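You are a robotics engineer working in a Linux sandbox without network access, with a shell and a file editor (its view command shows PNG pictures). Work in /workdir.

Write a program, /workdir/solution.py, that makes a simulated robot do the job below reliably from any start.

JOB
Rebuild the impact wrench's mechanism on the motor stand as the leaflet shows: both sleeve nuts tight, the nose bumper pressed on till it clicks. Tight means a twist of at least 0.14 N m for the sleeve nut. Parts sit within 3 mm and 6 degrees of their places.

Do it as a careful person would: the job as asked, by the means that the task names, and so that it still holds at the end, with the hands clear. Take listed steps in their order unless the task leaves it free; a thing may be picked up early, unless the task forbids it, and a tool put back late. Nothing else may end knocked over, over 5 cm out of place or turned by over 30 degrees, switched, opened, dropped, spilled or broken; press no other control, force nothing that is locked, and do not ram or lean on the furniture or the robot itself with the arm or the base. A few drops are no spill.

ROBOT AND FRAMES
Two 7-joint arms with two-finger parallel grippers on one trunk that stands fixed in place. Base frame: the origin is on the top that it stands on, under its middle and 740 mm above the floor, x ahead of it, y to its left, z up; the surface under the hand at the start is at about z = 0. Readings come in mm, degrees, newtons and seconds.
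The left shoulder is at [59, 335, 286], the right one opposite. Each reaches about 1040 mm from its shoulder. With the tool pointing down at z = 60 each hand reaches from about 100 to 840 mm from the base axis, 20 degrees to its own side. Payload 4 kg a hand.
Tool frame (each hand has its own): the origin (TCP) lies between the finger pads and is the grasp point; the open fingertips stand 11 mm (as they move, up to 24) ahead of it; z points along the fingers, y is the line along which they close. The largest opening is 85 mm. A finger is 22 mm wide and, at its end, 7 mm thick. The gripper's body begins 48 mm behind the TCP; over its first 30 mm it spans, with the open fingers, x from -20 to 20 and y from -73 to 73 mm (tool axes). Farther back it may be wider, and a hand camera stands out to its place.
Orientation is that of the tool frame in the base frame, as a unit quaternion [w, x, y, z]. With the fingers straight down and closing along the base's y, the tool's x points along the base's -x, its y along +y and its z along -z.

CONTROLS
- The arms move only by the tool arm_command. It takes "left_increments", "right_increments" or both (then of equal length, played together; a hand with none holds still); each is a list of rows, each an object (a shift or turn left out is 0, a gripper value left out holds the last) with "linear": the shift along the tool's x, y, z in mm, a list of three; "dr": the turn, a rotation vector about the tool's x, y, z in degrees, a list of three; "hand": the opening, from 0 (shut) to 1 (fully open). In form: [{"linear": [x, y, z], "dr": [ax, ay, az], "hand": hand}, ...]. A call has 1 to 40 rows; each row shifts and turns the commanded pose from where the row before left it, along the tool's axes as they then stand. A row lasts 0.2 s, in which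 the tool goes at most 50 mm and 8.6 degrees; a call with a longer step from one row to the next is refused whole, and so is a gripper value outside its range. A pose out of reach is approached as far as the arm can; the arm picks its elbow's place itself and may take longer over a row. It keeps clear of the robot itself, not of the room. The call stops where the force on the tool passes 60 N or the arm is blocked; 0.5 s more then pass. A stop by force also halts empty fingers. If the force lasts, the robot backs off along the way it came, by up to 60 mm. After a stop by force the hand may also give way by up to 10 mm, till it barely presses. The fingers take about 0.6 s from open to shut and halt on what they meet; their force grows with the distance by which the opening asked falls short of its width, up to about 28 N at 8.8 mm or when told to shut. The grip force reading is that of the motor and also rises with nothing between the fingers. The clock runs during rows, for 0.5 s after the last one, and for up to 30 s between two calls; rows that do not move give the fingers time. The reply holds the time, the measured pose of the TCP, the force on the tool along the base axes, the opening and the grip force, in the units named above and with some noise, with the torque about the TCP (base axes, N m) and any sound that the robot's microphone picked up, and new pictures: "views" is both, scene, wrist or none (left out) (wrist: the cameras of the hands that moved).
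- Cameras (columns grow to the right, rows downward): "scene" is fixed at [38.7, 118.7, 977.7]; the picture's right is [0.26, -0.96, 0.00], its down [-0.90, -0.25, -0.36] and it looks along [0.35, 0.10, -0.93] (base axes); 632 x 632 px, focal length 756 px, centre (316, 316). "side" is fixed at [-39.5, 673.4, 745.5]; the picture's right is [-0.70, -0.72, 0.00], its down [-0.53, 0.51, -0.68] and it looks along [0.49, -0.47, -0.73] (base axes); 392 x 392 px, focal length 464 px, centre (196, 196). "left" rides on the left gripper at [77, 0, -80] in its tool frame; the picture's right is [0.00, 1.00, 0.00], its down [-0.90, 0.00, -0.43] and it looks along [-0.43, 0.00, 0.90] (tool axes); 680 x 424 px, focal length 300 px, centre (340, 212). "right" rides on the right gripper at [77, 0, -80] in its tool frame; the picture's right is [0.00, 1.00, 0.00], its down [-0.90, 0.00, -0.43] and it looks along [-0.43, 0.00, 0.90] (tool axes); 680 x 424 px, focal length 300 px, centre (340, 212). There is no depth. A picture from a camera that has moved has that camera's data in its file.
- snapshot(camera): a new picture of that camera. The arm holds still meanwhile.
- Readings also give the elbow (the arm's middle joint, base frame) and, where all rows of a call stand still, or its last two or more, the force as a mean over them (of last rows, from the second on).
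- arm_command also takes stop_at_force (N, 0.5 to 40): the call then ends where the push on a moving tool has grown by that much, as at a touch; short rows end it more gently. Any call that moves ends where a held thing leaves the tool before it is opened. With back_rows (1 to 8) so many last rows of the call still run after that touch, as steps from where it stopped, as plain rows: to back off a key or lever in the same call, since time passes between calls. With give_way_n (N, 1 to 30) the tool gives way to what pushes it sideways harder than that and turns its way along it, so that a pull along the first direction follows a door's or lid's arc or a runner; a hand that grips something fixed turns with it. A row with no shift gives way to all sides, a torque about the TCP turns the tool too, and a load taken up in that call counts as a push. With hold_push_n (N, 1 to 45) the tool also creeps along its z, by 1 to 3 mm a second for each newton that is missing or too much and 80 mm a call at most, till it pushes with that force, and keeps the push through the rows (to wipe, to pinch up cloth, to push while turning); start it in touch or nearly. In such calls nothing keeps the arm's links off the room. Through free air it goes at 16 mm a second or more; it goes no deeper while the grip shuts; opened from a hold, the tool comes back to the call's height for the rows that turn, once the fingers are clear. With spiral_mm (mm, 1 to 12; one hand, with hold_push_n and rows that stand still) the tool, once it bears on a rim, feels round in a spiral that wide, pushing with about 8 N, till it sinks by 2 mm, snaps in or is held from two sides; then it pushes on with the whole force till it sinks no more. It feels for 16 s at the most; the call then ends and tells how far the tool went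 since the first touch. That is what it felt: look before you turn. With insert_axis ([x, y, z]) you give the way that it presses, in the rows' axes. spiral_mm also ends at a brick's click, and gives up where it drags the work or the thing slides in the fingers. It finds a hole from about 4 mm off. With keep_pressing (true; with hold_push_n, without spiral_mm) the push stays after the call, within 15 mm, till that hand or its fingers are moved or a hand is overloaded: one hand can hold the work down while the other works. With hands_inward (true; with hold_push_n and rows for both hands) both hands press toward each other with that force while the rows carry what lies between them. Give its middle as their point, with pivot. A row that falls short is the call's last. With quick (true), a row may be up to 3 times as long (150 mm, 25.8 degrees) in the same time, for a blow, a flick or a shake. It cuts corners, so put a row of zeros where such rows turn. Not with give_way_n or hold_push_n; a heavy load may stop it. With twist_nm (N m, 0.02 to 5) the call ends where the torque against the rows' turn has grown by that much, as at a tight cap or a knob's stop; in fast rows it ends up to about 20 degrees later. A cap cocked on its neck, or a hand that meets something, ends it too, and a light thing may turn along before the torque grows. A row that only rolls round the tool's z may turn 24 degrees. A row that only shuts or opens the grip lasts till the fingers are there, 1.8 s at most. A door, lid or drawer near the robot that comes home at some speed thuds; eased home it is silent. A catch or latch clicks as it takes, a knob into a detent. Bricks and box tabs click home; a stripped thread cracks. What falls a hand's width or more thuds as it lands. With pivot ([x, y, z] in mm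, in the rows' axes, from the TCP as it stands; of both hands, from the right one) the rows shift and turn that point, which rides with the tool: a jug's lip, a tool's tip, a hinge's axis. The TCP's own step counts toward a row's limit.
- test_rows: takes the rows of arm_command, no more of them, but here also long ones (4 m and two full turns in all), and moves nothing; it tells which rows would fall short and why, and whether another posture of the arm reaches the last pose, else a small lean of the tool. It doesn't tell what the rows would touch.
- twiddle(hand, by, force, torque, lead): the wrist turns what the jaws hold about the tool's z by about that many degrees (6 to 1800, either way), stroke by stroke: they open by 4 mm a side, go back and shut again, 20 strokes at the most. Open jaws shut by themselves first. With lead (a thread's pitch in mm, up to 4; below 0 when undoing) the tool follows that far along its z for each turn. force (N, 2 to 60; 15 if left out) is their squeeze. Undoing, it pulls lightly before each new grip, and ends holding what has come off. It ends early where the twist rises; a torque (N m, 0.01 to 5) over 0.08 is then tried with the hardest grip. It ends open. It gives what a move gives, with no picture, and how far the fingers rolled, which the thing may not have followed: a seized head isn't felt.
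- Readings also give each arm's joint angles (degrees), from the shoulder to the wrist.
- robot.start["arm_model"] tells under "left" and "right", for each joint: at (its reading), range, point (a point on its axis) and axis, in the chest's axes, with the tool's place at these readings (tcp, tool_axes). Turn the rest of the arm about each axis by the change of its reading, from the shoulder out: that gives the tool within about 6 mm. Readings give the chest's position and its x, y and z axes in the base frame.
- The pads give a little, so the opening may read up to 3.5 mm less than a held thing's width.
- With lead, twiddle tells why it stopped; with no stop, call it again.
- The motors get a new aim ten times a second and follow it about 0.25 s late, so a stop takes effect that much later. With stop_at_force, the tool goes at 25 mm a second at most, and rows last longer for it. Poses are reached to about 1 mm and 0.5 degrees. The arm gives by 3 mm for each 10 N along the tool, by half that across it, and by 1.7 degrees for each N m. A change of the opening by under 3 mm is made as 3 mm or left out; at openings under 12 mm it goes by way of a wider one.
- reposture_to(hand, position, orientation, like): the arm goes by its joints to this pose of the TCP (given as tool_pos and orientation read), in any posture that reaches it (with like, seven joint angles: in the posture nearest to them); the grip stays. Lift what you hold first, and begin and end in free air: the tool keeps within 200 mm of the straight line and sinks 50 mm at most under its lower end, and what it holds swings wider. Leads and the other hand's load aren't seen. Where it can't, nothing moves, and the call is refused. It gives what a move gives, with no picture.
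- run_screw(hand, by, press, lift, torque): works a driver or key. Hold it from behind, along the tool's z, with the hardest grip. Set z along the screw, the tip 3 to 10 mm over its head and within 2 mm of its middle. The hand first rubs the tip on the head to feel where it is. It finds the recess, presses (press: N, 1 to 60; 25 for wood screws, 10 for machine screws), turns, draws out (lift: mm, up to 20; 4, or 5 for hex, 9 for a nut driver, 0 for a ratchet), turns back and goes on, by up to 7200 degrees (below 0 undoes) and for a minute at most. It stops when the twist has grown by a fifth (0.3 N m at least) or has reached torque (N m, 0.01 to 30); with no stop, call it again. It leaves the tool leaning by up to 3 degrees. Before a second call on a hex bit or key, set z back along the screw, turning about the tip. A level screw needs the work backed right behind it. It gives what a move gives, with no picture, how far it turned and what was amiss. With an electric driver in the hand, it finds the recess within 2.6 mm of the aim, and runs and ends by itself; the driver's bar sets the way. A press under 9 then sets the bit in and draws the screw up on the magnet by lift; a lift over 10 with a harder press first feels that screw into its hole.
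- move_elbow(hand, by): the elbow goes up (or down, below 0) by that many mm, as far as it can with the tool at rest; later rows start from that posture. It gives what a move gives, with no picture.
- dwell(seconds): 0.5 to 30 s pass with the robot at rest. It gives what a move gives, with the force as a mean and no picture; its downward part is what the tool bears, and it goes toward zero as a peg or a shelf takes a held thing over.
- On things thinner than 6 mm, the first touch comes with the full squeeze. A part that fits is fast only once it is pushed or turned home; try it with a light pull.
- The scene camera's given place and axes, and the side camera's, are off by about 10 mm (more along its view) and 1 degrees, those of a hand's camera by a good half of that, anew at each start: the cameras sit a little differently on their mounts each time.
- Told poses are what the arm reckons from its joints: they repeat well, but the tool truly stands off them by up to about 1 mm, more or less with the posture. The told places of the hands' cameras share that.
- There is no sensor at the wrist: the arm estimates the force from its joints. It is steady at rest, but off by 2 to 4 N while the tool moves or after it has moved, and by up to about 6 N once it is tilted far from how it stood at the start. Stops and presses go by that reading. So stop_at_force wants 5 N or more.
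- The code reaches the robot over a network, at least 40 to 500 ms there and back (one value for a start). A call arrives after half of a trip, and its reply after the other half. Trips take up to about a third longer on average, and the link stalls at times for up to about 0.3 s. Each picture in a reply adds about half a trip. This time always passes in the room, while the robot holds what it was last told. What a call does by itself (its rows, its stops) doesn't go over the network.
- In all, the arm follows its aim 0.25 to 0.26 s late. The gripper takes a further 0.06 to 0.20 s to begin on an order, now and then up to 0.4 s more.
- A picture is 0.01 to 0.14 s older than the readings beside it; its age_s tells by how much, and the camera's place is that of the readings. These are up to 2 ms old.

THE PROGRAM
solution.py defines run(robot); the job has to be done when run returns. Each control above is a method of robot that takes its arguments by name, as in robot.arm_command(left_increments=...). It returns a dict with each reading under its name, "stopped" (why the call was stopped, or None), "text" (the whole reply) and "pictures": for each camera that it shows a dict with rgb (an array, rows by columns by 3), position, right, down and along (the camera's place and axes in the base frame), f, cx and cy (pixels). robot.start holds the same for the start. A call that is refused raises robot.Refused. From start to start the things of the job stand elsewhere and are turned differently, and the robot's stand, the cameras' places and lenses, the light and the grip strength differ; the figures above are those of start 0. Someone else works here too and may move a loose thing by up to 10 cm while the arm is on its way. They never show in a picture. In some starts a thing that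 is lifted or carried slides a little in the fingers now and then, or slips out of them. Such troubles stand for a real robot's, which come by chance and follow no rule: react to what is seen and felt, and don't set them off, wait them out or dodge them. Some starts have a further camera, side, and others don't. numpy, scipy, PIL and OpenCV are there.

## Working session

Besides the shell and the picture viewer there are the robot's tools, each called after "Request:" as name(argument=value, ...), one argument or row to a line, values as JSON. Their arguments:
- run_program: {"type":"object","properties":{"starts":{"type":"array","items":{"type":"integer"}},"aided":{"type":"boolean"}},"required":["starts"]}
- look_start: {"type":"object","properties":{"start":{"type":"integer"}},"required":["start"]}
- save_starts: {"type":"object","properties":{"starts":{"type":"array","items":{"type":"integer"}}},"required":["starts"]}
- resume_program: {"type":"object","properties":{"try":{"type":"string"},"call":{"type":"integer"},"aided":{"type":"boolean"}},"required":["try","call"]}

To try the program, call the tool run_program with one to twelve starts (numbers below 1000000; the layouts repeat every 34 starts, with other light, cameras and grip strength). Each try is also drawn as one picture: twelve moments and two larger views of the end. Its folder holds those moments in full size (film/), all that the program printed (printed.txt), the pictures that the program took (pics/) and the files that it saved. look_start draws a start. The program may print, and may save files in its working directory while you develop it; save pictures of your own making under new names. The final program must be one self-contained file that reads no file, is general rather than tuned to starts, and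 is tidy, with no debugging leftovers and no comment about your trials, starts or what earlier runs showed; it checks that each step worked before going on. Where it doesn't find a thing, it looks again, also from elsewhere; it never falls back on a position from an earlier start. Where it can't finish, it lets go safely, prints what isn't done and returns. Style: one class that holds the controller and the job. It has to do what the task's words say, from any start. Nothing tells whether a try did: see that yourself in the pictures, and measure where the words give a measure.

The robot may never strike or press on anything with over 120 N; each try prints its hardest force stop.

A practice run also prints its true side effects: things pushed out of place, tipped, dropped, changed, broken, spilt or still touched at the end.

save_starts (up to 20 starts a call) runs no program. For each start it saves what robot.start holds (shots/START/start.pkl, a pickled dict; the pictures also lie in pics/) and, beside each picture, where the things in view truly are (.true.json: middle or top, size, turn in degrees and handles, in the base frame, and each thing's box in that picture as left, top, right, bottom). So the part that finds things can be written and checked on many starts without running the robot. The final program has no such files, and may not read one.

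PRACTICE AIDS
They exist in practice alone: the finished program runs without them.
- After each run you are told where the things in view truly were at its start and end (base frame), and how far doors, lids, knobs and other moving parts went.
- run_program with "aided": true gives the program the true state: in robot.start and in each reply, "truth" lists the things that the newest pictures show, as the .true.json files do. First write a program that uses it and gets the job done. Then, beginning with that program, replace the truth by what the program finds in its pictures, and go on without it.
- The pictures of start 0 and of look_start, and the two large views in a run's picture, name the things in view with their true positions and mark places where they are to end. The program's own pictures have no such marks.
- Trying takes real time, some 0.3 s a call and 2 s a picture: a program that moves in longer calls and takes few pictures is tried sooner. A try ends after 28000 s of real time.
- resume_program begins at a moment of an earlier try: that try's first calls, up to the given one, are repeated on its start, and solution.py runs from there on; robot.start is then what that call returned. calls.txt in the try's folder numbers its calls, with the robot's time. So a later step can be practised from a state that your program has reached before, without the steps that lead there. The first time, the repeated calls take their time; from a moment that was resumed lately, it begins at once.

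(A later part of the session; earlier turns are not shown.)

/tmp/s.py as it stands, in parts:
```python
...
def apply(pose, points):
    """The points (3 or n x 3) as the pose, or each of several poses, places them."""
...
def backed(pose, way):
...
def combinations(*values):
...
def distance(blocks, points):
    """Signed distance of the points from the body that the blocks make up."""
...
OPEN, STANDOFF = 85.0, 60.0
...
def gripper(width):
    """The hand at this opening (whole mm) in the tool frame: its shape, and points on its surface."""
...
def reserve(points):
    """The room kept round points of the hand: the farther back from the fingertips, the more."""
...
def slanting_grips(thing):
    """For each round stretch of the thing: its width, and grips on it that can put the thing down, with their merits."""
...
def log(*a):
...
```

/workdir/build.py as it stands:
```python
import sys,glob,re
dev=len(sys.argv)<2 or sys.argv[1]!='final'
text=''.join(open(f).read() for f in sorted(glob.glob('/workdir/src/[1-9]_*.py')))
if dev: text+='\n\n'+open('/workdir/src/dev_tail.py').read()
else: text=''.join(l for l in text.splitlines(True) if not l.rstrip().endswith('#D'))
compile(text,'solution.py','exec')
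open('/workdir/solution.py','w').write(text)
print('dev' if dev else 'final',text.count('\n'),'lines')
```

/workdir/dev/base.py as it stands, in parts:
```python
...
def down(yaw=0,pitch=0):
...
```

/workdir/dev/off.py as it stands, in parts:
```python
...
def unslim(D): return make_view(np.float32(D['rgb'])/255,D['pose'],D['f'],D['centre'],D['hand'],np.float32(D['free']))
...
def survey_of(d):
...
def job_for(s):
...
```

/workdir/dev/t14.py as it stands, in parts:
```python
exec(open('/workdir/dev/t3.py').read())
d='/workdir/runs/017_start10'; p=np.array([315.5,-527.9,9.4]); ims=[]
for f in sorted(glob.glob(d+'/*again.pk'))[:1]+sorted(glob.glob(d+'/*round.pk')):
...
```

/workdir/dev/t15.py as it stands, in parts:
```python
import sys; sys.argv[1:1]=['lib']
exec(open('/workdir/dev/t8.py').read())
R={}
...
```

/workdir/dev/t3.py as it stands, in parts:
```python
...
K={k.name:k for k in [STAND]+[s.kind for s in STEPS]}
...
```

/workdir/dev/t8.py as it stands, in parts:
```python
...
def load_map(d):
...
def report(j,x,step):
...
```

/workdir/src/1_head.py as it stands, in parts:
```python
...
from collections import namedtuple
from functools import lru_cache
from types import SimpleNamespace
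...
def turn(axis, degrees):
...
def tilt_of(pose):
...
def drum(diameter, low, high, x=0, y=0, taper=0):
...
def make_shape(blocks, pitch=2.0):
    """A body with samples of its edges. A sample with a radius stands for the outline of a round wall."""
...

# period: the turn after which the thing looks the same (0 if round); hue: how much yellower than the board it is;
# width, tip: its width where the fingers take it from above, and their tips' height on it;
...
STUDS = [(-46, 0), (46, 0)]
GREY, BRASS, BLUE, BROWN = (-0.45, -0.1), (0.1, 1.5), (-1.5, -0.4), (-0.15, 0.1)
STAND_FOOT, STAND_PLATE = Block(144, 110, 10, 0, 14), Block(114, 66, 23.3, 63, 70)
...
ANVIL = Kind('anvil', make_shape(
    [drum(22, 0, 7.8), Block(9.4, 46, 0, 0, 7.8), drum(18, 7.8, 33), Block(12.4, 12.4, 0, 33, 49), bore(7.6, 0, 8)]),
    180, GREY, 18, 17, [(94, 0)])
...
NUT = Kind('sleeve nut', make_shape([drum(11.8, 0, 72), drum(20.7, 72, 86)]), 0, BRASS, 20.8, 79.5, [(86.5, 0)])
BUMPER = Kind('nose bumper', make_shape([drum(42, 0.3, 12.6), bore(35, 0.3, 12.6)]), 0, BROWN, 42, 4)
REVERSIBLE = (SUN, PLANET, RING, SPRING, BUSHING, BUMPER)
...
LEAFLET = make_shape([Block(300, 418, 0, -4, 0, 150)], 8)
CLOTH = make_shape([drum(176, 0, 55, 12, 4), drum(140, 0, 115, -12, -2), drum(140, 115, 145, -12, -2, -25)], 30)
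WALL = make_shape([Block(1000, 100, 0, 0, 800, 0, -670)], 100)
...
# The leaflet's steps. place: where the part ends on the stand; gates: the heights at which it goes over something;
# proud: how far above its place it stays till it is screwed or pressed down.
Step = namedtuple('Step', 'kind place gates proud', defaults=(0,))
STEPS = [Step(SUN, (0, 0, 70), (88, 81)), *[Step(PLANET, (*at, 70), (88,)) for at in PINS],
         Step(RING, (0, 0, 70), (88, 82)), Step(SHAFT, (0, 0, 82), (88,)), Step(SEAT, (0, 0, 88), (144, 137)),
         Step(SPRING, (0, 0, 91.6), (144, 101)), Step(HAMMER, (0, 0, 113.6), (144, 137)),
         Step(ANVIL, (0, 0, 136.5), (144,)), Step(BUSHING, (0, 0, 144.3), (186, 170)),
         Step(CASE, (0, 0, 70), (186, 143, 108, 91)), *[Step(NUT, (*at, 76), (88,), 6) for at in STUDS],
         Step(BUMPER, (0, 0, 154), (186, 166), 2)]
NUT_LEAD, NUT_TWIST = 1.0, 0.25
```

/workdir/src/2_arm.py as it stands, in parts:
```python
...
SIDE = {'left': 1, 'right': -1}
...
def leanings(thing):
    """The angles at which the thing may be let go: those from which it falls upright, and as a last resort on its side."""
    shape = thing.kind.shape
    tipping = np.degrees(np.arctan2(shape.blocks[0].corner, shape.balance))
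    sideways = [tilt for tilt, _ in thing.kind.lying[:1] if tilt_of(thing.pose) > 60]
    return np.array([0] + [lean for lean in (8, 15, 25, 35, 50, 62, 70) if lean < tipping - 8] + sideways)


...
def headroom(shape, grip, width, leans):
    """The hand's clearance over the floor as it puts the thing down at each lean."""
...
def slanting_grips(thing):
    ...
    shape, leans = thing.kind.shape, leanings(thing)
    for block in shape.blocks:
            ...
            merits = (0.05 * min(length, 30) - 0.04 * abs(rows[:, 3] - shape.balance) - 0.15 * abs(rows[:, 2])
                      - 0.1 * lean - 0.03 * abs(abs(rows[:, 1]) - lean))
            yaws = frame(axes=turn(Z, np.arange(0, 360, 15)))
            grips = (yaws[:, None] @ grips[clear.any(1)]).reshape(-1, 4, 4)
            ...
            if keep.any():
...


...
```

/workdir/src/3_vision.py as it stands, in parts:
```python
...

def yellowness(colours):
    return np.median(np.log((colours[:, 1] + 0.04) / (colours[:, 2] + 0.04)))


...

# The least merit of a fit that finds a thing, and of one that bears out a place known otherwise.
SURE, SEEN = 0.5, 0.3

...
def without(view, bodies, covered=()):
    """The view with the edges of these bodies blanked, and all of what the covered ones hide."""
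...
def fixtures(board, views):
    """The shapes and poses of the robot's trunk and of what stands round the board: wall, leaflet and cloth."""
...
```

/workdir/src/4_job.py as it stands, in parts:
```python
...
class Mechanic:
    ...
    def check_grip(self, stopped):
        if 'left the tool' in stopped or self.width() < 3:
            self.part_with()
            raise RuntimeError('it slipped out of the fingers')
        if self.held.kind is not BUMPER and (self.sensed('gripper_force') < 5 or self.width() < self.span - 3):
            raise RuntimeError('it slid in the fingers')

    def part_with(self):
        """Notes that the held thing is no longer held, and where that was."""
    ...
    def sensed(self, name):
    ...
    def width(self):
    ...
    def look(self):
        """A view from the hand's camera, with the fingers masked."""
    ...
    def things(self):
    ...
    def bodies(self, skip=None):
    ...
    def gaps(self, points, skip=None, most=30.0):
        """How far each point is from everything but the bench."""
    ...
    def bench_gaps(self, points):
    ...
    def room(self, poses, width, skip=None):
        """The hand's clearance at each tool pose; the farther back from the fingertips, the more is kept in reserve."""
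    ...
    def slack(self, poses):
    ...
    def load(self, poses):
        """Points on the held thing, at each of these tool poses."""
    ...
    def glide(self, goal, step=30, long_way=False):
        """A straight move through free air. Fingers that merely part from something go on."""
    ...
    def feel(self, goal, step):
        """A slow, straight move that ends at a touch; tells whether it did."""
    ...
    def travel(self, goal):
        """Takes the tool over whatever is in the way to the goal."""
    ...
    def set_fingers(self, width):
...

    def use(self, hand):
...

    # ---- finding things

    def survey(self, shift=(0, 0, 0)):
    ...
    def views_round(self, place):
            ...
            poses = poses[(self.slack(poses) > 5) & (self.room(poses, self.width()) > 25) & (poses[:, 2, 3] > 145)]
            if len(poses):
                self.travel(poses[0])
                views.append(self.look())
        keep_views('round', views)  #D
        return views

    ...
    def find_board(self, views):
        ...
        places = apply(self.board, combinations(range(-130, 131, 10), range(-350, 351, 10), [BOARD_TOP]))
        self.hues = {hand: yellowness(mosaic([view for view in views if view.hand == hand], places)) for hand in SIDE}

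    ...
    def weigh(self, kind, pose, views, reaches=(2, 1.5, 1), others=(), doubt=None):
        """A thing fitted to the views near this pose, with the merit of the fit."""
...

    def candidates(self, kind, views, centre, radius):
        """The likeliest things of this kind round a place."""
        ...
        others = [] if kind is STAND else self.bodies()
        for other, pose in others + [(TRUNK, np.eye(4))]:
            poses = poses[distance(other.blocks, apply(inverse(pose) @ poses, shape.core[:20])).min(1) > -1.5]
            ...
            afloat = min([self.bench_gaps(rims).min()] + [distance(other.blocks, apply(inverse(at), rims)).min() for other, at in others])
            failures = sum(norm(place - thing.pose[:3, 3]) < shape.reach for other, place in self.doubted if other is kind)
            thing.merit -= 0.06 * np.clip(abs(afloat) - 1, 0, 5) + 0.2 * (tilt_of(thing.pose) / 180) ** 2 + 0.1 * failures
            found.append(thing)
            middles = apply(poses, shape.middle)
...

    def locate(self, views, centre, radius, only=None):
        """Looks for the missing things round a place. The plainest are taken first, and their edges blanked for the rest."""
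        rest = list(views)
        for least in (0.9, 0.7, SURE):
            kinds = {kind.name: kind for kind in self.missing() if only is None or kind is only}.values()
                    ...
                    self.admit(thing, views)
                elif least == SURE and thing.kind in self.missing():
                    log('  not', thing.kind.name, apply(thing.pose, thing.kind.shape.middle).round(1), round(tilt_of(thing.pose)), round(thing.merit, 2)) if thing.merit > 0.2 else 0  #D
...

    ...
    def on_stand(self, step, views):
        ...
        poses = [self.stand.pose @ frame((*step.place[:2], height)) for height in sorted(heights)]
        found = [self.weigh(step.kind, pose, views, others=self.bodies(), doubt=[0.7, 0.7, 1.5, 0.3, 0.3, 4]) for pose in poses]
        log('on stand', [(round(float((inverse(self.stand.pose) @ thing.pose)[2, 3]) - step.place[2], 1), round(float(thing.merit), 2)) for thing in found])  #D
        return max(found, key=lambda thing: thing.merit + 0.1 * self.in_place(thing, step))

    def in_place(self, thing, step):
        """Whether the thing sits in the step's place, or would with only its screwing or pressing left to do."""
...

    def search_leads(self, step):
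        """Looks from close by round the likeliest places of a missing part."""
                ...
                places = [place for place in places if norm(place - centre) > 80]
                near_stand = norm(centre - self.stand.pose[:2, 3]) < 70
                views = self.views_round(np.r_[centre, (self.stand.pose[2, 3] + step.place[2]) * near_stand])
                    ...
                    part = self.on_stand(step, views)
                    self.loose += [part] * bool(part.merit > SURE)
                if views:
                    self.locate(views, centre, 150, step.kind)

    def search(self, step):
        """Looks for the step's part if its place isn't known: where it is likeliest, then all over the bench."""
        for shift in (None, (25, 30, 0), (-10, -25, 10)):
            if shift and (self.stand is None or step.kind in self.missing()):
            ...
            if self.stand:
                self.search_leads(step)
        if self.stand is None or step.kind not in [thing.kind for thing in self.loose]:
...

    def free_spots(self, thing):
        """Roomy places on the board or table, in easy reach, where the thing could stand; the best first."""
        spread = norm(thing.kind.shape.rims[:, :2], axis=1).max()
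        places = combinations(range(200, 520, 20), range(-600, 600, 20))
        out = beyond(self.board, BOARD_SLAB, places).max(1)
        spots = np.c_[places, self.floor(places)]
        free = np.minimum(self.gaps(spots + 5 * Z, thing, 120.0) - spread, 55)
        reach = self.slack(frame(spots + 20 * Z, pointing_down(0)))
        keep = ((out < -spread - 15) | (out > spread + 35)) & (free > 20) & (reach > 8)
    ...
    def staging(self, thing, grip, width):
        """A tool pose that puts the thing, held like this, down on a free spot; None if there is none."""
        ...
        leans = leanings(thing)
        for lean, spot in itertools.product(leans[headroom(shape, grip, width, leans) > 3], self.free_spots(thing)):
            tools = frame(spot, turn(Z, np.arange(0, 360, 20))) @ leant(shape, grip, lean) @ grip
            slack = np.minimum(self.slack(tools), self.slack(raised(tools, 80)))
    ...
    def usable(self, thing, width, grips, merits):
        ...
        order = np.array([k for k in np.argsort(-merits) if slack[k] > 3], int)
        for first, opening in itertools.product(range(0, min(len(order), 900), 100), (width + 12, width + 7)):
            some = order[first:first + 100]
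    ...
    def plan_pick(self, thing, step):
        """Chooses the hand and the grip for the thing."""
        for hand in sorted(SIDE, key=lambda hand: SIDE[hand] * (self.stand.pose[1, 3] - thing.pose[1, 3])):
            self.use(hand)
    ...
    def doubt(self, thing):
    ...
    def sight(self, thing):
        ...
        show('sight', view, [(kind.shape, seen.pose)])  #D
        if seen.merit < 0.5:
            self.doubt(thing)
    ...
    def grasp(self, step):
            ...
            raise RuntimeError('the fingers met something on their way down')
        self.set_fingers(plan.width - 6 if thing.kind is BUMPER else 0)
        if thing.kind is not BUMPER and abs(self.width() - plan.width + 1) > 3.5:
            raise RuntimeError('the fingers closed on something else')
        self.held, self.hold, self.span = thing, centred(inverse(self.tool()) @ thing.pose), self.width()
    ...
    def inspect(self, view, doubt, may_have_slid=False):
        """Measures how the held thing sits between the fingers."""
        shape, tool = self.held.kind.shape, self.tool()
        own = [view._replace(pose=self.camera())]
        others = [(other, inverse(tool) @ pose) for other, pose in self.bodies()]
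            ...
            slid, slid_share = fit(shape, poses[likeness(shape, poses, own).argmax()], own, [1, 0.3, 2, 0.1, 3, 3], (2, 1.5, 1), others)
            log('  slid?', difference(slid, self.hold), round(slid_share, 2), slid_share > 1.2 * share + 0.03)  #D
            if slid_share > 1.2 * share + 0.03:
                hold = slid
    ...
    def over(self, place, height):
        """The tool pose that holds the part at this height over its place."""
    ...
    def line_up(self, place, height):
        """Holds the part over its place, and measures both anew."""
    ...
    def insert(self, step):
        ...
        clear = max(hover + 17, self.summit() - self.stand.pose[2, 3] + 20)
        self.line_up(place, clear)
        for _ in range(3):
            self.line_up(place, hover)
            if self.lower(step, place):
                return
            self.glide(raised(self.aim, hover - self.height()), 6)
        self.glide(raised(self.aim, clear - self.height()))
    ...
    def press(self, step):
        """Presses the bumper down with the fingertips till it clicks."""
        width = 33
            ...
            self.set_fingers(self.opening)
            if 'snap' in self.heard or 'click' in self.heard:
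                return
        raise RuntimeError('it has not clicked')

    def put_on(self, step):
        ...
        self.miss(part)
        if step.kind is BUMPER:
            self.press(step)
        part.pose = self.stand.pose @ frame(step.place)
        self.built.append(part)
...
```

```bash
cd /workdir && python3 - <<'E'
def sub(p,pairs):
    s=open(p).read()
    for a,b in pairs:
        assert s.count(a)==1,(p,a,s.count(a))
        s=s.replace(a,b)
    open(p,'w').write(s)
sub('src/1_head.py',[
("GREY, BRASS, BLUE, BROWN = (-0.45, -0.1), (0.1, 1.5), (-1.5, -0.4), (-0.15, 0.1)","GREY, BRASS, BLUE, BROWN = (-0.43, -0.05), (0.15, 2), (-2, -0.8), (-0.15, 0.2)"),
("hue: how much yellower than the board it is","hue: how much warmer than the board its colour is"),
("0, BROWN, 42, 4)","0, BROWN, 42, 5)"),
("CLOTH = make_shape([drum(176, 0, 55, 12, 4), drum(140, 0, 115, -12, -2), drum(140, 115, 145, -12, -2, -25)], 30)",
 "# The heap of cloth without its loose rim, which a hand may brush.\nCLOTH = make_shape([drum(140, 0, 50, 12, 2), drum(120, 0, 115, -12, -2), drum(120, 115, 140, -12, -2, -20)], 30)"),
("(186, 166), 2)]","(186, 166), 6)]"),
("# proud: how far above its place it stays till it is screwed or pressed down.","# proud: how far above its place it is brought, to be screwed or pressed down from there."),
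("NUT_LEAD, NUT_TWIST = 1.0, 0.25","NUT_LEAD, NUT_TWIST, BUMPER_SQUASHED = 1.0, 0.25, 31"),
])
sub('src/2_arm.py',[
("(8, 15, 25, 35, 50, 62, 70)","(8, 15, 22, 35, 50, 62, 70)"),
("- 0.1 * lean - 0.03","- 0.1 * lean - 20 * (lean > 80) - 0.03"),
("turn(Z, np.arange(0, 360, 15)))","turn(Z, np.arange(0, 360, 15) + np.degrees(np.arctan2(thing.pose[2, 1], thing.pose[2, 0]))))"),
])
sub('src/3_vision.py',[
("""def yellowness(colours):
    return np.median(np.log((colours[:, 1] + 0.04)""","""def warmth(colours):
    return np.median(np.log((colours[:, 0] + 0.04)"""),
("""# The least merit of a fit that finds a thing, and of one that bears out a place known otherwise.
SURE, SEEN = 0.5, 0.3""","""# The least merit of a fit that finds a thing, and of one that bears out a part's place on the stand.
SURE, SEEN = 0.5, 0.22"""),
])
s=open('src/4_job.py').read().replace('yellowness','warmth'); open('src/4_job.py','w').write(s)
sub('src/4_job.py',[
("""        if 'left the tool' in stopped or self.width() < 3:
            self.part_with()
            raise RuntimeError('it slipped out of the fingers')
        if self.held.kind is not BUMPER and (self.sensed('gripper_force') < 5 or self.width() < self.span - 3):
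""","""        force, soft = self.sensed('gripper_force'), self.held.kind is BUMPER
        if 'left the tool' in stopped or self.width() < 3 or (soft and force < 0.7):
            self.part_with()
            raise RuntimeError('it slipped out of the fingers')
        if not soft and (force < 5 or self.width() < self.span - 3):
"""),
("""            if len(poses):
                self.travel(poses[0])
                views.append(self.look())
""","""            with suppress(IndexError, self.robot.Refused):
                self.travel(poses[0])
                views.append(self.look())
"""),
("""            failures = sum(norm(place - thing.pose[:3, 3]) < shape.reach for other, place in self.doubted if other is kind)
            thing.merit -= 0.06 * np.clip(abs(afloat) - 1, 0, 5) + 0.2 * (tilt_of(thing.pose) / 180) ** 2 + 0.1 * failures
""","""            thing.merit -= 0.06 * np.clip(abs(afloat) - 1, 0, 5) + 0.2 * (tilt_of(thing.pose) / 180) ** 2 + self.suspicion(thing)
"""),
("""    def candidates(self,""","""    def suspicion(self, thing):
        \"\"\"What it counts against a find that others in the same place have come to nothing.\"\"\"
        return 0.08 * sum(norm(place - thing.pose[:3, 3]) < kind.shape.reach for kind, place in self.doubted if kind is thing.kind)

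    def candidates(self,"""),
("""    def locate(self, views, centre, radius, only=None):""","""    def locate(self, views, centre, radius, only=None, lowest=SURE):"""),
("for least in (0.9, 0.7, SURE):","for least in (0.9, 0.7, lowest):"),
("elif least == SURE and","elif least == lowest and"),
("""        found = [self.weigh(step.kind, pose, views, others=self.bodies(), doubt=[0.7, 0.7, 1.5, 0.3, 0.3, 4]) for pose in poses]
""","""        rest, found = [without(view, self.bodies()) for view in views], []
        for pose in poses:
            part, alone = (self.weigh(step.kind, pose, some, others=self.bodies(), doubt=[0.7, 0.7, 1.5, 0.3, 0.3, 4])
                           for some in (views, rest))
            part.merit = (part.merit + alone.merit) / 2 - self.suspicion(part)
            found.append(part)
"""),
("""    def search_leads(self, step):""","""    def search_leads(self, step, lowest):"""),
("""                near_stand = norm(centre""","""                self.use(self.hands_for(centre)[0])
                near_stand = norm(centre"""),
("bool(part.merit > SURE)","bool(part.merit > SEEN + 0.1 * (not self.in_place(part, step)))"),
("self.locate(views, centre, 150, step.kind)","self.locate(views, centre, 150, step.kind, lowest)"),
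("for shift in (None, (25, 30, 0), (-10, -25, 10)):","for shift, lowest in ((None, SURE), ((25, 30, 0), 0.42), ((-10, -25, 10), 0.33)):"),
("self.search_leads(step)","self.search_leads(step, lowest)"),
("""        for hand in sorted(SIDE, key=lambda hand: SIDE[hand] * (self.stand.pose[1, 3] - thing.pose[1, 3])):""","""        for hand in self.hands_for(thing.pose[:2, 3]):"""),
("""    # ---- finding things
""","""    def hands_for(self, place):
        \"\"\"The hand on the place's side of the stand, and the other one.\"\"\"
        return sorted(SIDE, key=lambda hand: SIDE[hand] * (self.stand.pose[1, 3] - place[1]))

    # ---- finding things
"""),
("""        free = np.minimum(self.gaps(spots + 5 * Z, thing, 120.0) - spread, 55)
""","""        free = np.minimum(self.gaps(spots + 5 * Z, thing, 200.0) - spread, 130 if lean > 80 else 55)
"""),
("""    def free_spots(self, thing):
        \"\"\"Roomy places on the board or table, in easy reach, where the thing could stand; the best first.\"\"\"
        spread = norm(thing.kind.shape.rims[:, :2], axis=1).max()
""","""    def free_spots(self, thing, lean):
        \"\"\"Roomy places on the board or table, in easy reach, where the thing could be put; the best first.\"\"\"
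        spread = thing.kind.shape.reach if lean > 80 else norm(thing.kind.shape.rims[:, :2], axis=1).max()
"""),
("""        for lean, spot in itertools.product(leans[headroom(shape, grip, width, leans) > 3], self.free_spots(thing)):
""","""        leans = leans[headroom(shape, grip, width, leans) > 3]
        for lean, spot in ((lean, spot) for lean in leans for spot in self.free_spots(thing, lean)):
"""),
("if seen.merit < 0.5:","if seen.merit < 0.42 - self.suspicion(thing):"),
("self.set_fingers(plan.width - 6 if thing.kind is BUMPER else 0)","self.set_fingers(BUMPER_SQUASHED if thing.kind is BUMPER else 0)"),
("""        if thing.kind is not BUMPER and abs(self.width() - plan.width + 1) > 3.5:
            raise""","""        if self.sensed('gripper_force') < 0.7 or (thing.kind is not BUMPER and abs(self.width() - plan.width + 1) > 3.5):
            self.doubt(thing)
            raise"""),
("""        shape, tool = self.held.kind.shape, self.tool()
""","""        if self.held.kind is BUMPER:
            return
        shape, tool = self.held.kind.shape, self.tool()
"""),
('''"""Measures how the held thing sits between the fingers."""''','''"""Measures how the held thing sits between the fingers, unless they squash it out of shape."""'''),
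("slid_share > 1.2 * share + 0.03)  #D","slid_share > 1.5 * share + 0.12)  #D"),
("if slid_share > 1.2 * share + 0.03:","if slid_share > 1.5 * share + 0.12:"),
("""        self.line_up(place, clear)
        for _ in range(3):
""","""        self.line_up(place, clear)
        if self.feel(self.over(place, hover), 4):
            self.glide(self.over(place, clear))
            raise RuntimeError('it meets the stand too early')
        for _ in range(3):
"""),
("""        if step.kind is BUMPER:
            self.press(step)
""","""        if step.kind is BUMPER and not self.press(step):
            self.doubt(part)
            raise RuntimeError('it has not clicked')
"""),
("""            if 'snap' in self.heard or 'click' in self.heard:
                return
        raise RuntimeError('it has not clicked')
""","""            if 'snap' in self.heard or 'click' in self.heard:
                return True
        return False
"""),
('''"""Presses the bumper down with the fingertips till it clicks."""''','''"""Presses the bumper down with the fingertips; tells whether it has clicked."""'''),
])
sub('src/1_head.py',[("from functools import","from contextlib import suppress\nfrom functools import")])
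E
python3 build.py
cat > dev/t16.py <<'E'
import sys; sys.argv[1:1]=['lib']
exec(open('/workdir/dev/t8.py').read())
d='/workdir/runs/017_start10'; j=job_for(10)
j.find_board(survey_of(d))
V=[unslim(D) for D in pickle.load(open(d+'/067_again.pk','rb'))]
j.locate(V,j.board[:2,3],700)
print([(x.kind.name,round(x.merit,2)) for x in j.things()])
j.loose=[x for x in j.loose if norm(x.pose[:2,3]-j.stand.pose[:2,3])>80]
print([(round(c.merit,2),c.pose[:3,3]) for c in j.candidates(ANVIL,V,np.array([315,-528]),150)])
pickle.dump(([(x.kind.name,x.pose,x.merit) for x in j.things()],j.hues,j.board,[p for _,p in j.fixtures]),open(d+'/map2.pkl','wb'))
x=[x for x in j.loose if x.kind is ANVIL][0]
report(j,x,STEPS[9])
E
(python3 dev/t16.py & python3 dev/t8.py runs/010_start29 runs/010_start14 runs/010_start3 runs/010_start17 runs/010_start11 runs/009_start0; wait)
```

```text
dev 1564 lines
_start29
   slant anvil right [ 196. -314.] tilt 97 pitch 130 pick 33 w 18 lean 94 put 36 -20.3
   slant bronze bushing right [ 170. -114.] tilt 40 pitch 50 pick 10 w 26 lean 8 put 42 11.4
_start14
   slant anvil right [202.  -0.] tilt 96 pitch 100 pick 4 w 18 lean 94 put 6 -14.5
0_start3
   slant anvil right [ 215. -141.] tilt 19 pitch 20 pick 5 w 18 lean 0 put 20 13.8
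_start17
   slant planet gear left [204. 410.] tilt 90 pitch 50 pick 40 w 14.9 lean 35 put 15 4.3
   slant nose bumper right [ 344. -252.] tilt 24 pitch 30 pick 15 w 42 lean 0 put 30 13.2
_start11
   slant planet gear left [314. 348.] tilt 90 pitch 60 pick 30 w 14.9 lean 35 put 25 3.7
9_start0
   slant bronze bushing right [207.  -3.] tilt 92 pitch 70 pick 22 w 26 lean 35 put 35 8.0
[('motor stand', np.float64(1.04)), ('bronze bushing', np.float64(1.26)), ('sleeve nut', np.float64(1.18)), ('sleeve nut', np.float64(1.12)), ('nose bumper', np.float64(1.01)), ('hammer case', np.float64(0.98)), ('ring gear', np.float64(0.74)), ('anvil', np.float64(0.54))]
[(np.float64(0.37), array([ 231.05, -634.21,   -0.  ])), (np.float64(0.16), array([ 438.71, -660.3 ,    0.01])), (np.float64(-0.0), array([ 404.59, -610.74,   11.14])), (np.float64(-0.0), array([ 311.6 , -557.87,   11.49])), (np.float64(0.05), array([ 400.88, -570.85,   11.75])), (np.float64(0.22), array([ 266.26, -599.46,   11.85])), (np.float64(-0.02), array([ 415.76, -626.91,   12.25])), (np.float64(0.01), array([ 421.52, -598.33,   11.39])), (np.float64(-0.12), array([ 294.1 , -543.32,   11.33])), (np.float64(0.2), array([ 230.52, -617.73,    0.  ])), (np.float64(0.03), array([ 256.8 , -584.41,   11.7 ])), (np.float64(0.28), array([ 259.69, -590.66,    0.01]))]
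   NO PLAN anvil [ 332.   -509.98   12.33] 96.77480852836207
```

```bash
cd /workdir && sed -i 's/for other, pose in others + \[(TRUNK, np.eye(4))\]:/for other, pose in others + self.fixtures:/' src/4_job.py && python3 build.py && cp runs/017_start10/map2.pkl runs/017_start10/map.pkl && cat > dev/t10.py <<'E'
import sys; sys.argv[1:1]=['lib']
exec(open('/workdir/dev/t8.py').read())
j=load_map('/workdir/'+sys.argv[2])
x=[t for t in j.loose if t.kind is K[sys.argv[3]]][0]
print(x.pose, j.fixtures[-1][1][:3,3], j.board[:3,3])
j.hand=sys.argv[4]
for width,grips,merits in slanting_grips(x):
  tools=x.pose@grips
  ok=distance(x.kind.shape.blocks, apply(grips, gripper(round(width + 4))[1])).min(1)>.7
  pts=gripper(round(width+7))[1]
  for pitch in np.unique(np.round(180-tilt_of(grips))):
    sel=np.flatnonzero(ok&(abs(180-tilt_of(grips)-pitch)<1))
    if not len(sel): continue
    r=np.minimum.reduce([j.room(backed(tools[sel], way), size, x) for way, size in ((0, width), (0, width+7), (15, width+7), (STANDOFF, width+7))]); k=sel[r.argmax()]
    P=apply(tools[k],pts)
    out=[('bench',2*j.bench_gaps(P)-reserve(pts))]+[(n,distance(s.blocks,apply(inverse(p),P))-reserve(pts)) for n,(s,p) in zip('trunk wall leaf cloth'.split(),j.fixtures)]
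    print(width,pitch,'room %.1f'%r.max(),'slack',round(j.slack(tools[k][None])[0]),tools[k][:3,2],[(n,round(float(v.min()),1),pts[v.argmin()].round().tolist()) for n,v in out if v.min()<15])
E
python3 dev/t10.py runs/017_start10 anvil right
```

```text
dev 1564 lines
[[  -0.06    0.74   -0.67  332.  ]
 [   0.21   -0.65   -0.73 -509.98]
 [  -0.97   -0.19   -0.12   12.33]
 [   0.      0.      0.      1.  ]] [ 315.83 -635.72    0.  ] [ 365.83 -135.72   -0.  ]
18 30.0 room -44.6 slack 24 [ 0.8   0.5  -0.33] [('bench', -44.6, [-66.0, -23.0, -72.0]), ('wall', 7.5, [-32.0, 32.0, -330.0]), ('cloth', -40.3, [-20.0, 68.0, -78.0])]
18 40.0 room -35.9 slack 19 [ 0.8   0.39 -0.46] [('bench', -16.8, [-19.0, -44.0, -13.0]), ('cloth', -35.9, [-20.0, 68.0, -52.0])]
18 50.0 room -28.2 slack 9 [ 0.77  0.27 -0.58] [('bench', -18.9, [100.0, 14.0, -70.0]), ('cloth', -28.2, [20.0, -68.0, -52.0])]
18 60.0 room -19.8 slack 0 [ 0.71  0.14 -0.69] [('bench', -14.1, [-11.0, -20.0, 24.0]), ('cloth', -19.8, [-20.0, 68.0, -52.0])]
18 70.0 room -10.7 slack -8 [ 0.64  0.   -0.77] [('bench', -9.1, [-11.0, -20.0, 24.0]), ('cloth', -10.7, [-20.0, 68.0, -52.0])]
18 80.0 room -8.1 slack -14 [ 0.55 -0.13 -0.83] [('bench', -8.1, [11.0, 20.0, 24.0]), ('cloth', -0.6, [20.0, -68.0, -52.0])]
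18 90.0 room -1.5 slack -1 [ 0.27 -0.09 -0.96] [('bench', 2.2, [-11.0, -20.0, 24.0]), ('cloth', -1.3, [-20.0, 68.0, -78.0])]
18 100.0 room 2.3 slack 0 [ 0.15 -0.22 -0.97] [('bench', 4.2, [11.0, -20.0, 24.0]), ('cloth', 2.3, [-19.0, 37.0, -13.0])]
18 110.0 room 2.6 slack 4 [ 0.02 -0.34 -0.94] [('bench', 2.6, [11.0, -20.0, 24.0]), ('cloth', 6.7, [-18.0, 44.0, -13.0])]
18 120.0 room 2.4 slack 21 [-0.27 -0.29 -0.92] [('bench', 11.0, [-11.0, 19.0, 24.0]), ('cloth', 2.4, [19.0, -44.0, -13.0])]
18 130.0 room 3.3 slack 15 [-0.37 -0.4  -0.84] [('bench', 8.4, [-11.0, 19.0, 24.0]), ('cloth', 3.3, [19.0, -44.0, -13.0])]
18 140.0 room 7.1 slack 10 [-0.46 -0.5  -0.73] [('bench', 7.6, [-11.0, 19.0, 24.0]), ('cloth', 9.8, [19.0, -44.0, -13.0])]
```

```bash
cd /workdir && sed -i 's/range(0, min(len(order), 900), 100)/range(0, len(order), 100)/' src/4_job.py && python3 build.py && cat > dev/t17.py <<'E'
import sys; sys.argv[1:1]=['lib']
exec(open('/workdir/dev/t8.py').read())
j=load_map('/workdir/runs/017_start10'); x=[t for t in j.loose if t.kind is ANVIL][0]
for _ in range(3):
    t=time.time(); report(j,x,STEPS[9]); p=j.plan_pick(x,STEPS[9]); print(time.time()-t)
    if p.square: break
    g=j.staging(x,p.grip,p.width); x.pose=g@inverse(p.grip); print(x.pose[:3,3],tilt_of(x.pose))
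    if tilt_of(x.pose)<80: break
E
python3 dev/t17.py
```

```text
dev 1564 lines
   slant anvil right [ 332. -510.] tilt 97 pitch 130 pick 33 w 18 lean 94 put 36 -21.5
4.1468470096588135
[341.37  88.14  23.47] 94.00000000000003
   slant anvil left [341.  88.] tilt 94 pitch 90 pick 4 w 18 lean 22 put 68 9.6
0.7499213218688965
[347.87  84.72  16.1 ] 21.999999999999947
```

```bash
cd /workdir && python3 - <<'E'
p='src/4_job.py'; s=open(p).read()
a="""        places = combinations(range(200, 520, 20), range(-600, 600, 20))
"""
assert a in s
s=s.replace(a,a+"""        places = places[SIDE[self.hand] * (places[:, 1] - self.stand.pose[1, 3]) > -90]
""")
s=s.replace("Roomy places on the board or table, in easy reach,","Roomy places on the hand's side of the board or table,")
open(p,'w').write(s)
E
python3 build.py && python3 dev/t17.py
```

```text
dev 1565 lines
   slant anvil right [ 332. -510.] tilt 97 pitch 130 pick 33 w 18 lean 94 put 36 -21.5
4.048590183258057
[ 507.97 -556.89   11.47] 94.00000000000001
   slant anvil right [ 508. -557.] tilt 94 pitch 80 pick 14 w 18 lean 22 put 58 12.2
0.8194081783294678
[ 467.87 -555.28    4.1 ] 21.999999999999947
```

Request:
run_program(
  starts=[15,29,10,14],
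  aided=true,
)

```text
start 15: the program ran to its end; ended at 1116 s after 450 calls; force stops 0; side effects: none; picture: runs/019_start15/film.png
truly, at the start (base frame, mm): motor stand middle [399.0, 129.0, 57.0], turned -171.0 degrees; sun gear middle [234.0, 362.0, 18.0], turned 110.0 degrees; planet gear middle [257.0, 253.0, 18.0], turned -104.0 degrees; planet gear middle [327.0, 537.0, 6.0], turned 127.0 degrees; planet gear middle [281.0, 304.0, 18.0], turned -125.0 degrees; ring gear middle [358.0, 309.0, 18.0], turned -90.0 degrees; cam shaft middle [335.0, 385.0, 43.0], turned 52.0 degrees; spring seat middle [377.0, 520.0, 19.0], turned -4.0 degrees; hammer spring middle [418.0, 294.0, 23.0], turned 20.0 degrees; impact hammer middle [473.0, 381.0, 26.0], turned 63.0 degrees; square drive anvil middle [341.0, -104.0, 37.0], turned 91.0 degrees; bronze bushing middle [286.0, 30.0, 18.0], turned -83.0 degrees; hammer case middle [446.0, -26.0, 60.0], turned -90.0 degrees; sleeve nut middle [358.0, 24.0, 55.0], turned -90.0 degrees; sleeve nut middle [358.0, -46.0, 55.0], turned -90.0 degrees; nose bumper middle [129.0, 86.0, 7.0], turned -45.0 degrees
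truly, at the end (base frame, mm): motor stand middle [399.0, 130.0, 57.0], turned -171.0 degrees; sun gear middle [399.0, 130.0, 88.0], turned 86.0 degrees; planet gear middle [401.0, 116.0, 88.0], turned 13.0 degrees; planet gear middle [386.0, 135.0, 88.0], turned -164.0 degrees; planet gear middle [410.0, 139.0, 88.0], turned -164.0 degrees; ring gear middle [400.0, 130.0, 88.0], turned -56.0 degrees; cam shaft middle [399.0, 130.0, 125.0], turned 69.0 degrees; spring seat middle [399.0, 131.0, 106.0], turned -64.0 degrees; hammer spring middle [399.0, 131.0, 115.0], turned -82.0 degrees; impact hammer middle [399.0, 130.0, 140.0], turned -168.0 degrees; square drive anvil middle [399.0, 130.0, 172.0], turned 9.0 degrees; bronze bushing middle [399.0, 130.0, 161.0], turned -129.0 degrees; hammer case middle [399.0, 129.0, 130.0], turned -171.0 degrees; sleeve nut middle [445.0, 137.0, 131.0], turned 128.0 degrees; sleeve nut middle [354.0, 123.0, 131.0], turned 144.0 degrees; nose bumper middle [399.0, 129.0, 173.0], turned 71.0 degrees
Done.

start 29: the program ran to its end; ended at 2119 s after 968 calls; force stops 0; side effects: none; picture: runs/019_start29/film.png
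truly, at the start (base frame, mm): motor stand middle [291.0, 63.0, 57.0], turned 54.0 degrees; sun gear middle [340.0, 403.0, 18.0], turned -59.0 degrees; planet gear middle [183.0, 363.0, 18.0], turned -135.0 degrees; planet gear middle [166.0, 228.0, 6.0], turned -43.0 degrees; planet gear middle [183.0, 317.0, 18.0], turned 84.0 degrees; ring gear middle [279.0, 229.0, 18.0], turned -98.0 degrees; cam shaft middle [423.0, 195.0, 43.0], turned 94.0 degrees; spring seat middle [257.0, 382.0, 19.0], turned 122.0 degrees; hammer spring middle [368.0, 195.0, 23.0], turned 109.0 degrees; impact hammer middle [401.0, 299.0, 26.0], turned -90.0 degrees; square drive anvil middle [178.0, -330.0, 10.0], turned 159.0 degrees; bronze bushing middle [166.0, -114.0, 12.0], turned 67.0 degrees; hammer case middle [396.0, -126.0, 60.0], turned -90.0 degrees; sleeve nut middle [308.0, -76.0, 55.0], turned -90.0 degrees; sleeve nut middle [308.0, -146.0, 55.0], turned -90.0 degrees; nose bumper middle [137.0, 16.0, 7.0], turned -86.0 degrees
truly, at the end (base frame, mm): motor stand middle [291.0, 63.0, 57.0], turned 54.0 degrees; planet gear middle [304.0, 69.0, 88.0], turned -173.0 degrees; ring gear middle [291.0, 63.0, 88.0], turned -170.0 degrees; cam shaft middle [291.0, 63.0, 125.0], turned 54.0 degrees; spring seat middle [291.0, 63.0, 106.0], turned 10.0 degrees; hammer spring middle [291.0, 62.0, 115.0], turned 41.0 degrees; impact hammer middle [291.0, 63.0, 140.0], turned 53.0 degrees; square drive anvil middle [460.0, -439.0, 10.0], turned -126.0 degrees; bronze bushing middle [166.0, -114.0, 12.0], turned 67.0 degrees; hammer case middle [396.0, -126.0, 60.0], turned -90.0 degrees; sleeve nut middle [308.0, -76.0, 55.0], turned -90.0 degrees; sleeve nut middle [308.0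, -146.0, 55.0], turned -90.0 degrees; nose bumper middle [137.0, 16.0, 7.0], turned -86.0 degrees; teal t-shirt middle [263.0, -452.0, 44.0], its own corners (two of the hem, then the upper outer ends) [[271.0, -546.0, 3.0], [244.0, -442.0, 2.0], [392.0, -533.0, 12.0], [204.0, -521.0, 1.0]], the middle of its top edge [295.0, -342.0, 4.0], 12% lying open
planet gear: it is no longer where it was
anvil: the fingers met something on their way down
anvil: stopped in row 30 (right hand): the arm was blocked (upper arm on something outside); the commanded pose is now the measured one
anvil: stopped in row 29 (right hand): the arm was blocked (upper arm on something outside); the commanded pose is now the measured one
anvil: stopped in row 29 (right hand): the arm was blocked (upper arm on something outside); the commanded pose is now the measured one
anvil: stopped in row 29 (right hand): the arm was blocked (upper arm on something outside); the commanded pose is now the measured one
anvil: stopped in row 30 (right hand): the arm was blocked (upper arm on something outside); the commanded pose is now the measured one
anvil: stopped in row 30 (right hand): the arm was blocked (upper arm on something outside); the commanded pose is now the measured one
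anvil: stopped in row 29 (right hand): the arm was blocked (upper arm on something outside); the commanded pose is now the measured one
anvil: stopped in row 29 (right hand): the arm was blocked (upper arm on something outside); the commanded pose is now the measured one
anvil: stopped in row 30 (right hand): the arm was blocked (upper arm on something outside); the commanded pose is now the measured one
anvil: stopped in row 29 (right hand): the arm was blocked (upper arm on something outside); the commanded pose is now the measured one
anvil: stopped in row 30 (right hand): the arm was blocked (upper arm on something outside); the commanded pose is now the measured one
Not put on: anvil, bronze bushing, hammer case, sleeve nut, sleeve nut, nose bumper

start 10: the program ran to its end; ended at 1526 s after 579 calls; force stops 0; side effects: none; picture: runs/019_start10/film.png
truly, at the start (base frame, mm): motor stand middle [381.0, -136.0, 57.0], turned -90.0 degrees; sun gear middle [283.0, 64.0, 18.0], turned -150.0 degrees; planet gear middle [177.0, 34.0, 6.0], turned 141.0 degrees; planet gear middle [236.0, 125.0, 18.0], turned -127.0 degrees; planet gear middle [374.0, 272.0, 6.0], turned -51.0 degrees; ring gear middle [358.0, 9.0, 18.0], turned -90.0 degrees; cam shaft middle [358.0, 99.0, 43.0], turned -90.0 degrees; spring seat middle [316.0, 244.0, 7.0], turned 12.0 degrees; hammer spring middle [476.0, -75.0, 23.0], turned 133.0 degrees; impact hammer middle [430.0, 72.0, 26.0], turned 121.0 degrees; square drive anvil middle [315.0, -528.0, 10.0], turned -66.0 degrees; bronze bushing middle [151.0, -174.0, 6.0], turned -36.0 degrees; hammer case middle [450.0, -283.0, 60.0], turned 97.0 degrees; sleeve nut middle [358.0, -276.0, 55.0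], turned -90.0 degrees; sleeve nut middle [358.0, -346.0, 55.0], turned -90.0 degrees; nose bumper middle [212.0, -314.0, 13.0], turned 157.0 degrees
truly, at the end (base frame, mm): motor stand middle [381.0, -136.0, 57.0], turned -90.0 degrees; sun gear middle [381.0, -136.0, 88.0], turned -17.0 degrees; planet gear middle [395.0, -136.0, 88.0], turned -109.0 degrees; planet gear middle [374.0, -123.0, 88.0], turned 119.0 degrees; planet gear middle [351.0, 16.0, 18.0], turned 100.0 degrees; ring gear middle [358.0, 9.0, 18.0], turned -90.0 degrees; cam shaft middle [358.0, 99.0, 43.0], turned -90.0 degrees; spring seat middle [316.0, 244.0, 7.0], turned 12.0 degrees; hammer spring middle [476.0, -75.0, 23.0], turned 133.0 degrees; impact hammer middle [430.0, 72.0, 26.0], turned 121.0 degrees; square drive anvil middle [315.0, -528.0, 10.0], turned -66.0 degrees; bronze bushing middle [151.0, -174.0, 6.0], turned -36.0 degrees; hammer case middle [450.0, -283.0, 60.0], turned 97.0 degrees; sleeve nut middle [358.0, -276.0, 55.0], turned -90.0 degrees; sleeve nut middle [358.0, -346.0, 55.0], turned -90.0 degrees; nose bumper middle [212.0, -314.0, 13.0], turned 157.0 degrees
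planet gear: it slipped out of the fingers
planet gear: neither hand can get at it
planet gear: neither hand can get at it
planet gear: neither hand can get at it
planet gear: neither hand can get at it
planet gear: neither hand can get at it
planet gear: neither hand can get at it
planet gear: neither hand can get at it
planet gear: neither hand can get at it
planet gear: neither hand can get at it
planet gear: it is no longer where it was
planet gear: neither hand can get at it
Not put on: planet gear, ring gear, cam shaft, spring seat, hammer spring, impact hammer, anvil, bronze bushing, hammer case, sleeve nut, sleeve nut, nose bumper

start 14: the program ran to its end; ended at 1300 s after 516 calls; force stops 0; side effects: none; picture: runs/019_start14/film.png
truly, at the start (base frame, mm): motor stand middle [347.0, 144.0, 57.0], turned -162.0 degrees; sun gear middle [270.0, 376.0, 18.0], turned 109.0 degrees; planet gear middle [306.0, 436.0, 18.0], turned -15.0 degrees; planet gear middle [166.0, 332.0, 6.0], turned -132.0 degrees; planet gear middle [244.0, 429.0, 18.0], turned 23.0 degrees; ring gear middle [481.0, 221.0, 18.0], turned 4.0 degrees; cam shaft middle [333.0, 384.0, 43.0], turned 140.0 degrees; spring seat middle [339.0, 505.0, 19.0], turned -179.0 degrees; hammer spring middle [410.0, 332.0, 23.0], turned 36.0 degrees; impact hammer middle [334.0, 269.0, 26.0], turned -58.0 degrees; square drive anvil middle [177.0, 0.0, 10.0], turned 64.0 degrees; bronze bushing middle [179.0, 79.0, 6.0], turned 169.0 degrees; hammer case middle [446.0, -26.0, 60.0], turned -90.0 degrees; sleeve nut middle [358.0, 24.0, 55.0], turned -90.0 degrees; sleeve nut middle [358.0, -46.0, 55.0], turned -90.0 degrees; nose bumper middle [353.0, -135.0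, 19.0], turned 139.0 degrees
truly, at the end (base frame, mm): motor stand middle [347.0, 144.0, 57.0], turned -162.0 degrees; planet gear middle [351.0, 130.0, 88.0], turned 4.0 degrees; planet gear middle [357.0, 155.0, 88.0], turned -12.0 degrees; planet gear middle [333.0, 147.0, 88.0], turned -149.0 degrees; ring gear middle [347.0, 144.0, 88.0], turned 52.0 degrees; cam shaft middle [347.0, 144.0, 125.0], turned -162.0 degrees; spring seat middle [347.0, 144.0, 106.0], turned -151.0 degrees; hammer spring middle [348.0, 143.0, 115.0], turned -119.0 degrees; impact hammer middle [347.0, 144.0, 140.0], turned 22.0 degrees; square drive anvil middle [347.0, 144.0, 172.0], turned 18.0 degrees; bronze bushing middle [347.0, 144.0, 161.0], turned -154.0 degrees; hammer case middle [347.0, 144.0, 130.0], turned 17.0 degrees; sleeve nut middle [391.0, 158.0, 131.0], turned -94.0 degrees; sleeve nut middle [303.0, 130.0, 131.0], turned 27.0 degrees; nose bumper middle [347.0, 144.0, 173.0], turned 81.0 degrees; teal t-shirt middle [314.0, -352.0, 44.0], its own corners (two of the hem, then the upper outer ends) [[322.0, -446.0, 3.0], [294.0, -341.0, 2.0], [442.0, -433.0, 12.0], [254.0, -421.0, 1.0]], the middle of its top edge [345.0, -242.0, 4.0], 12% lying open
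Done.
```

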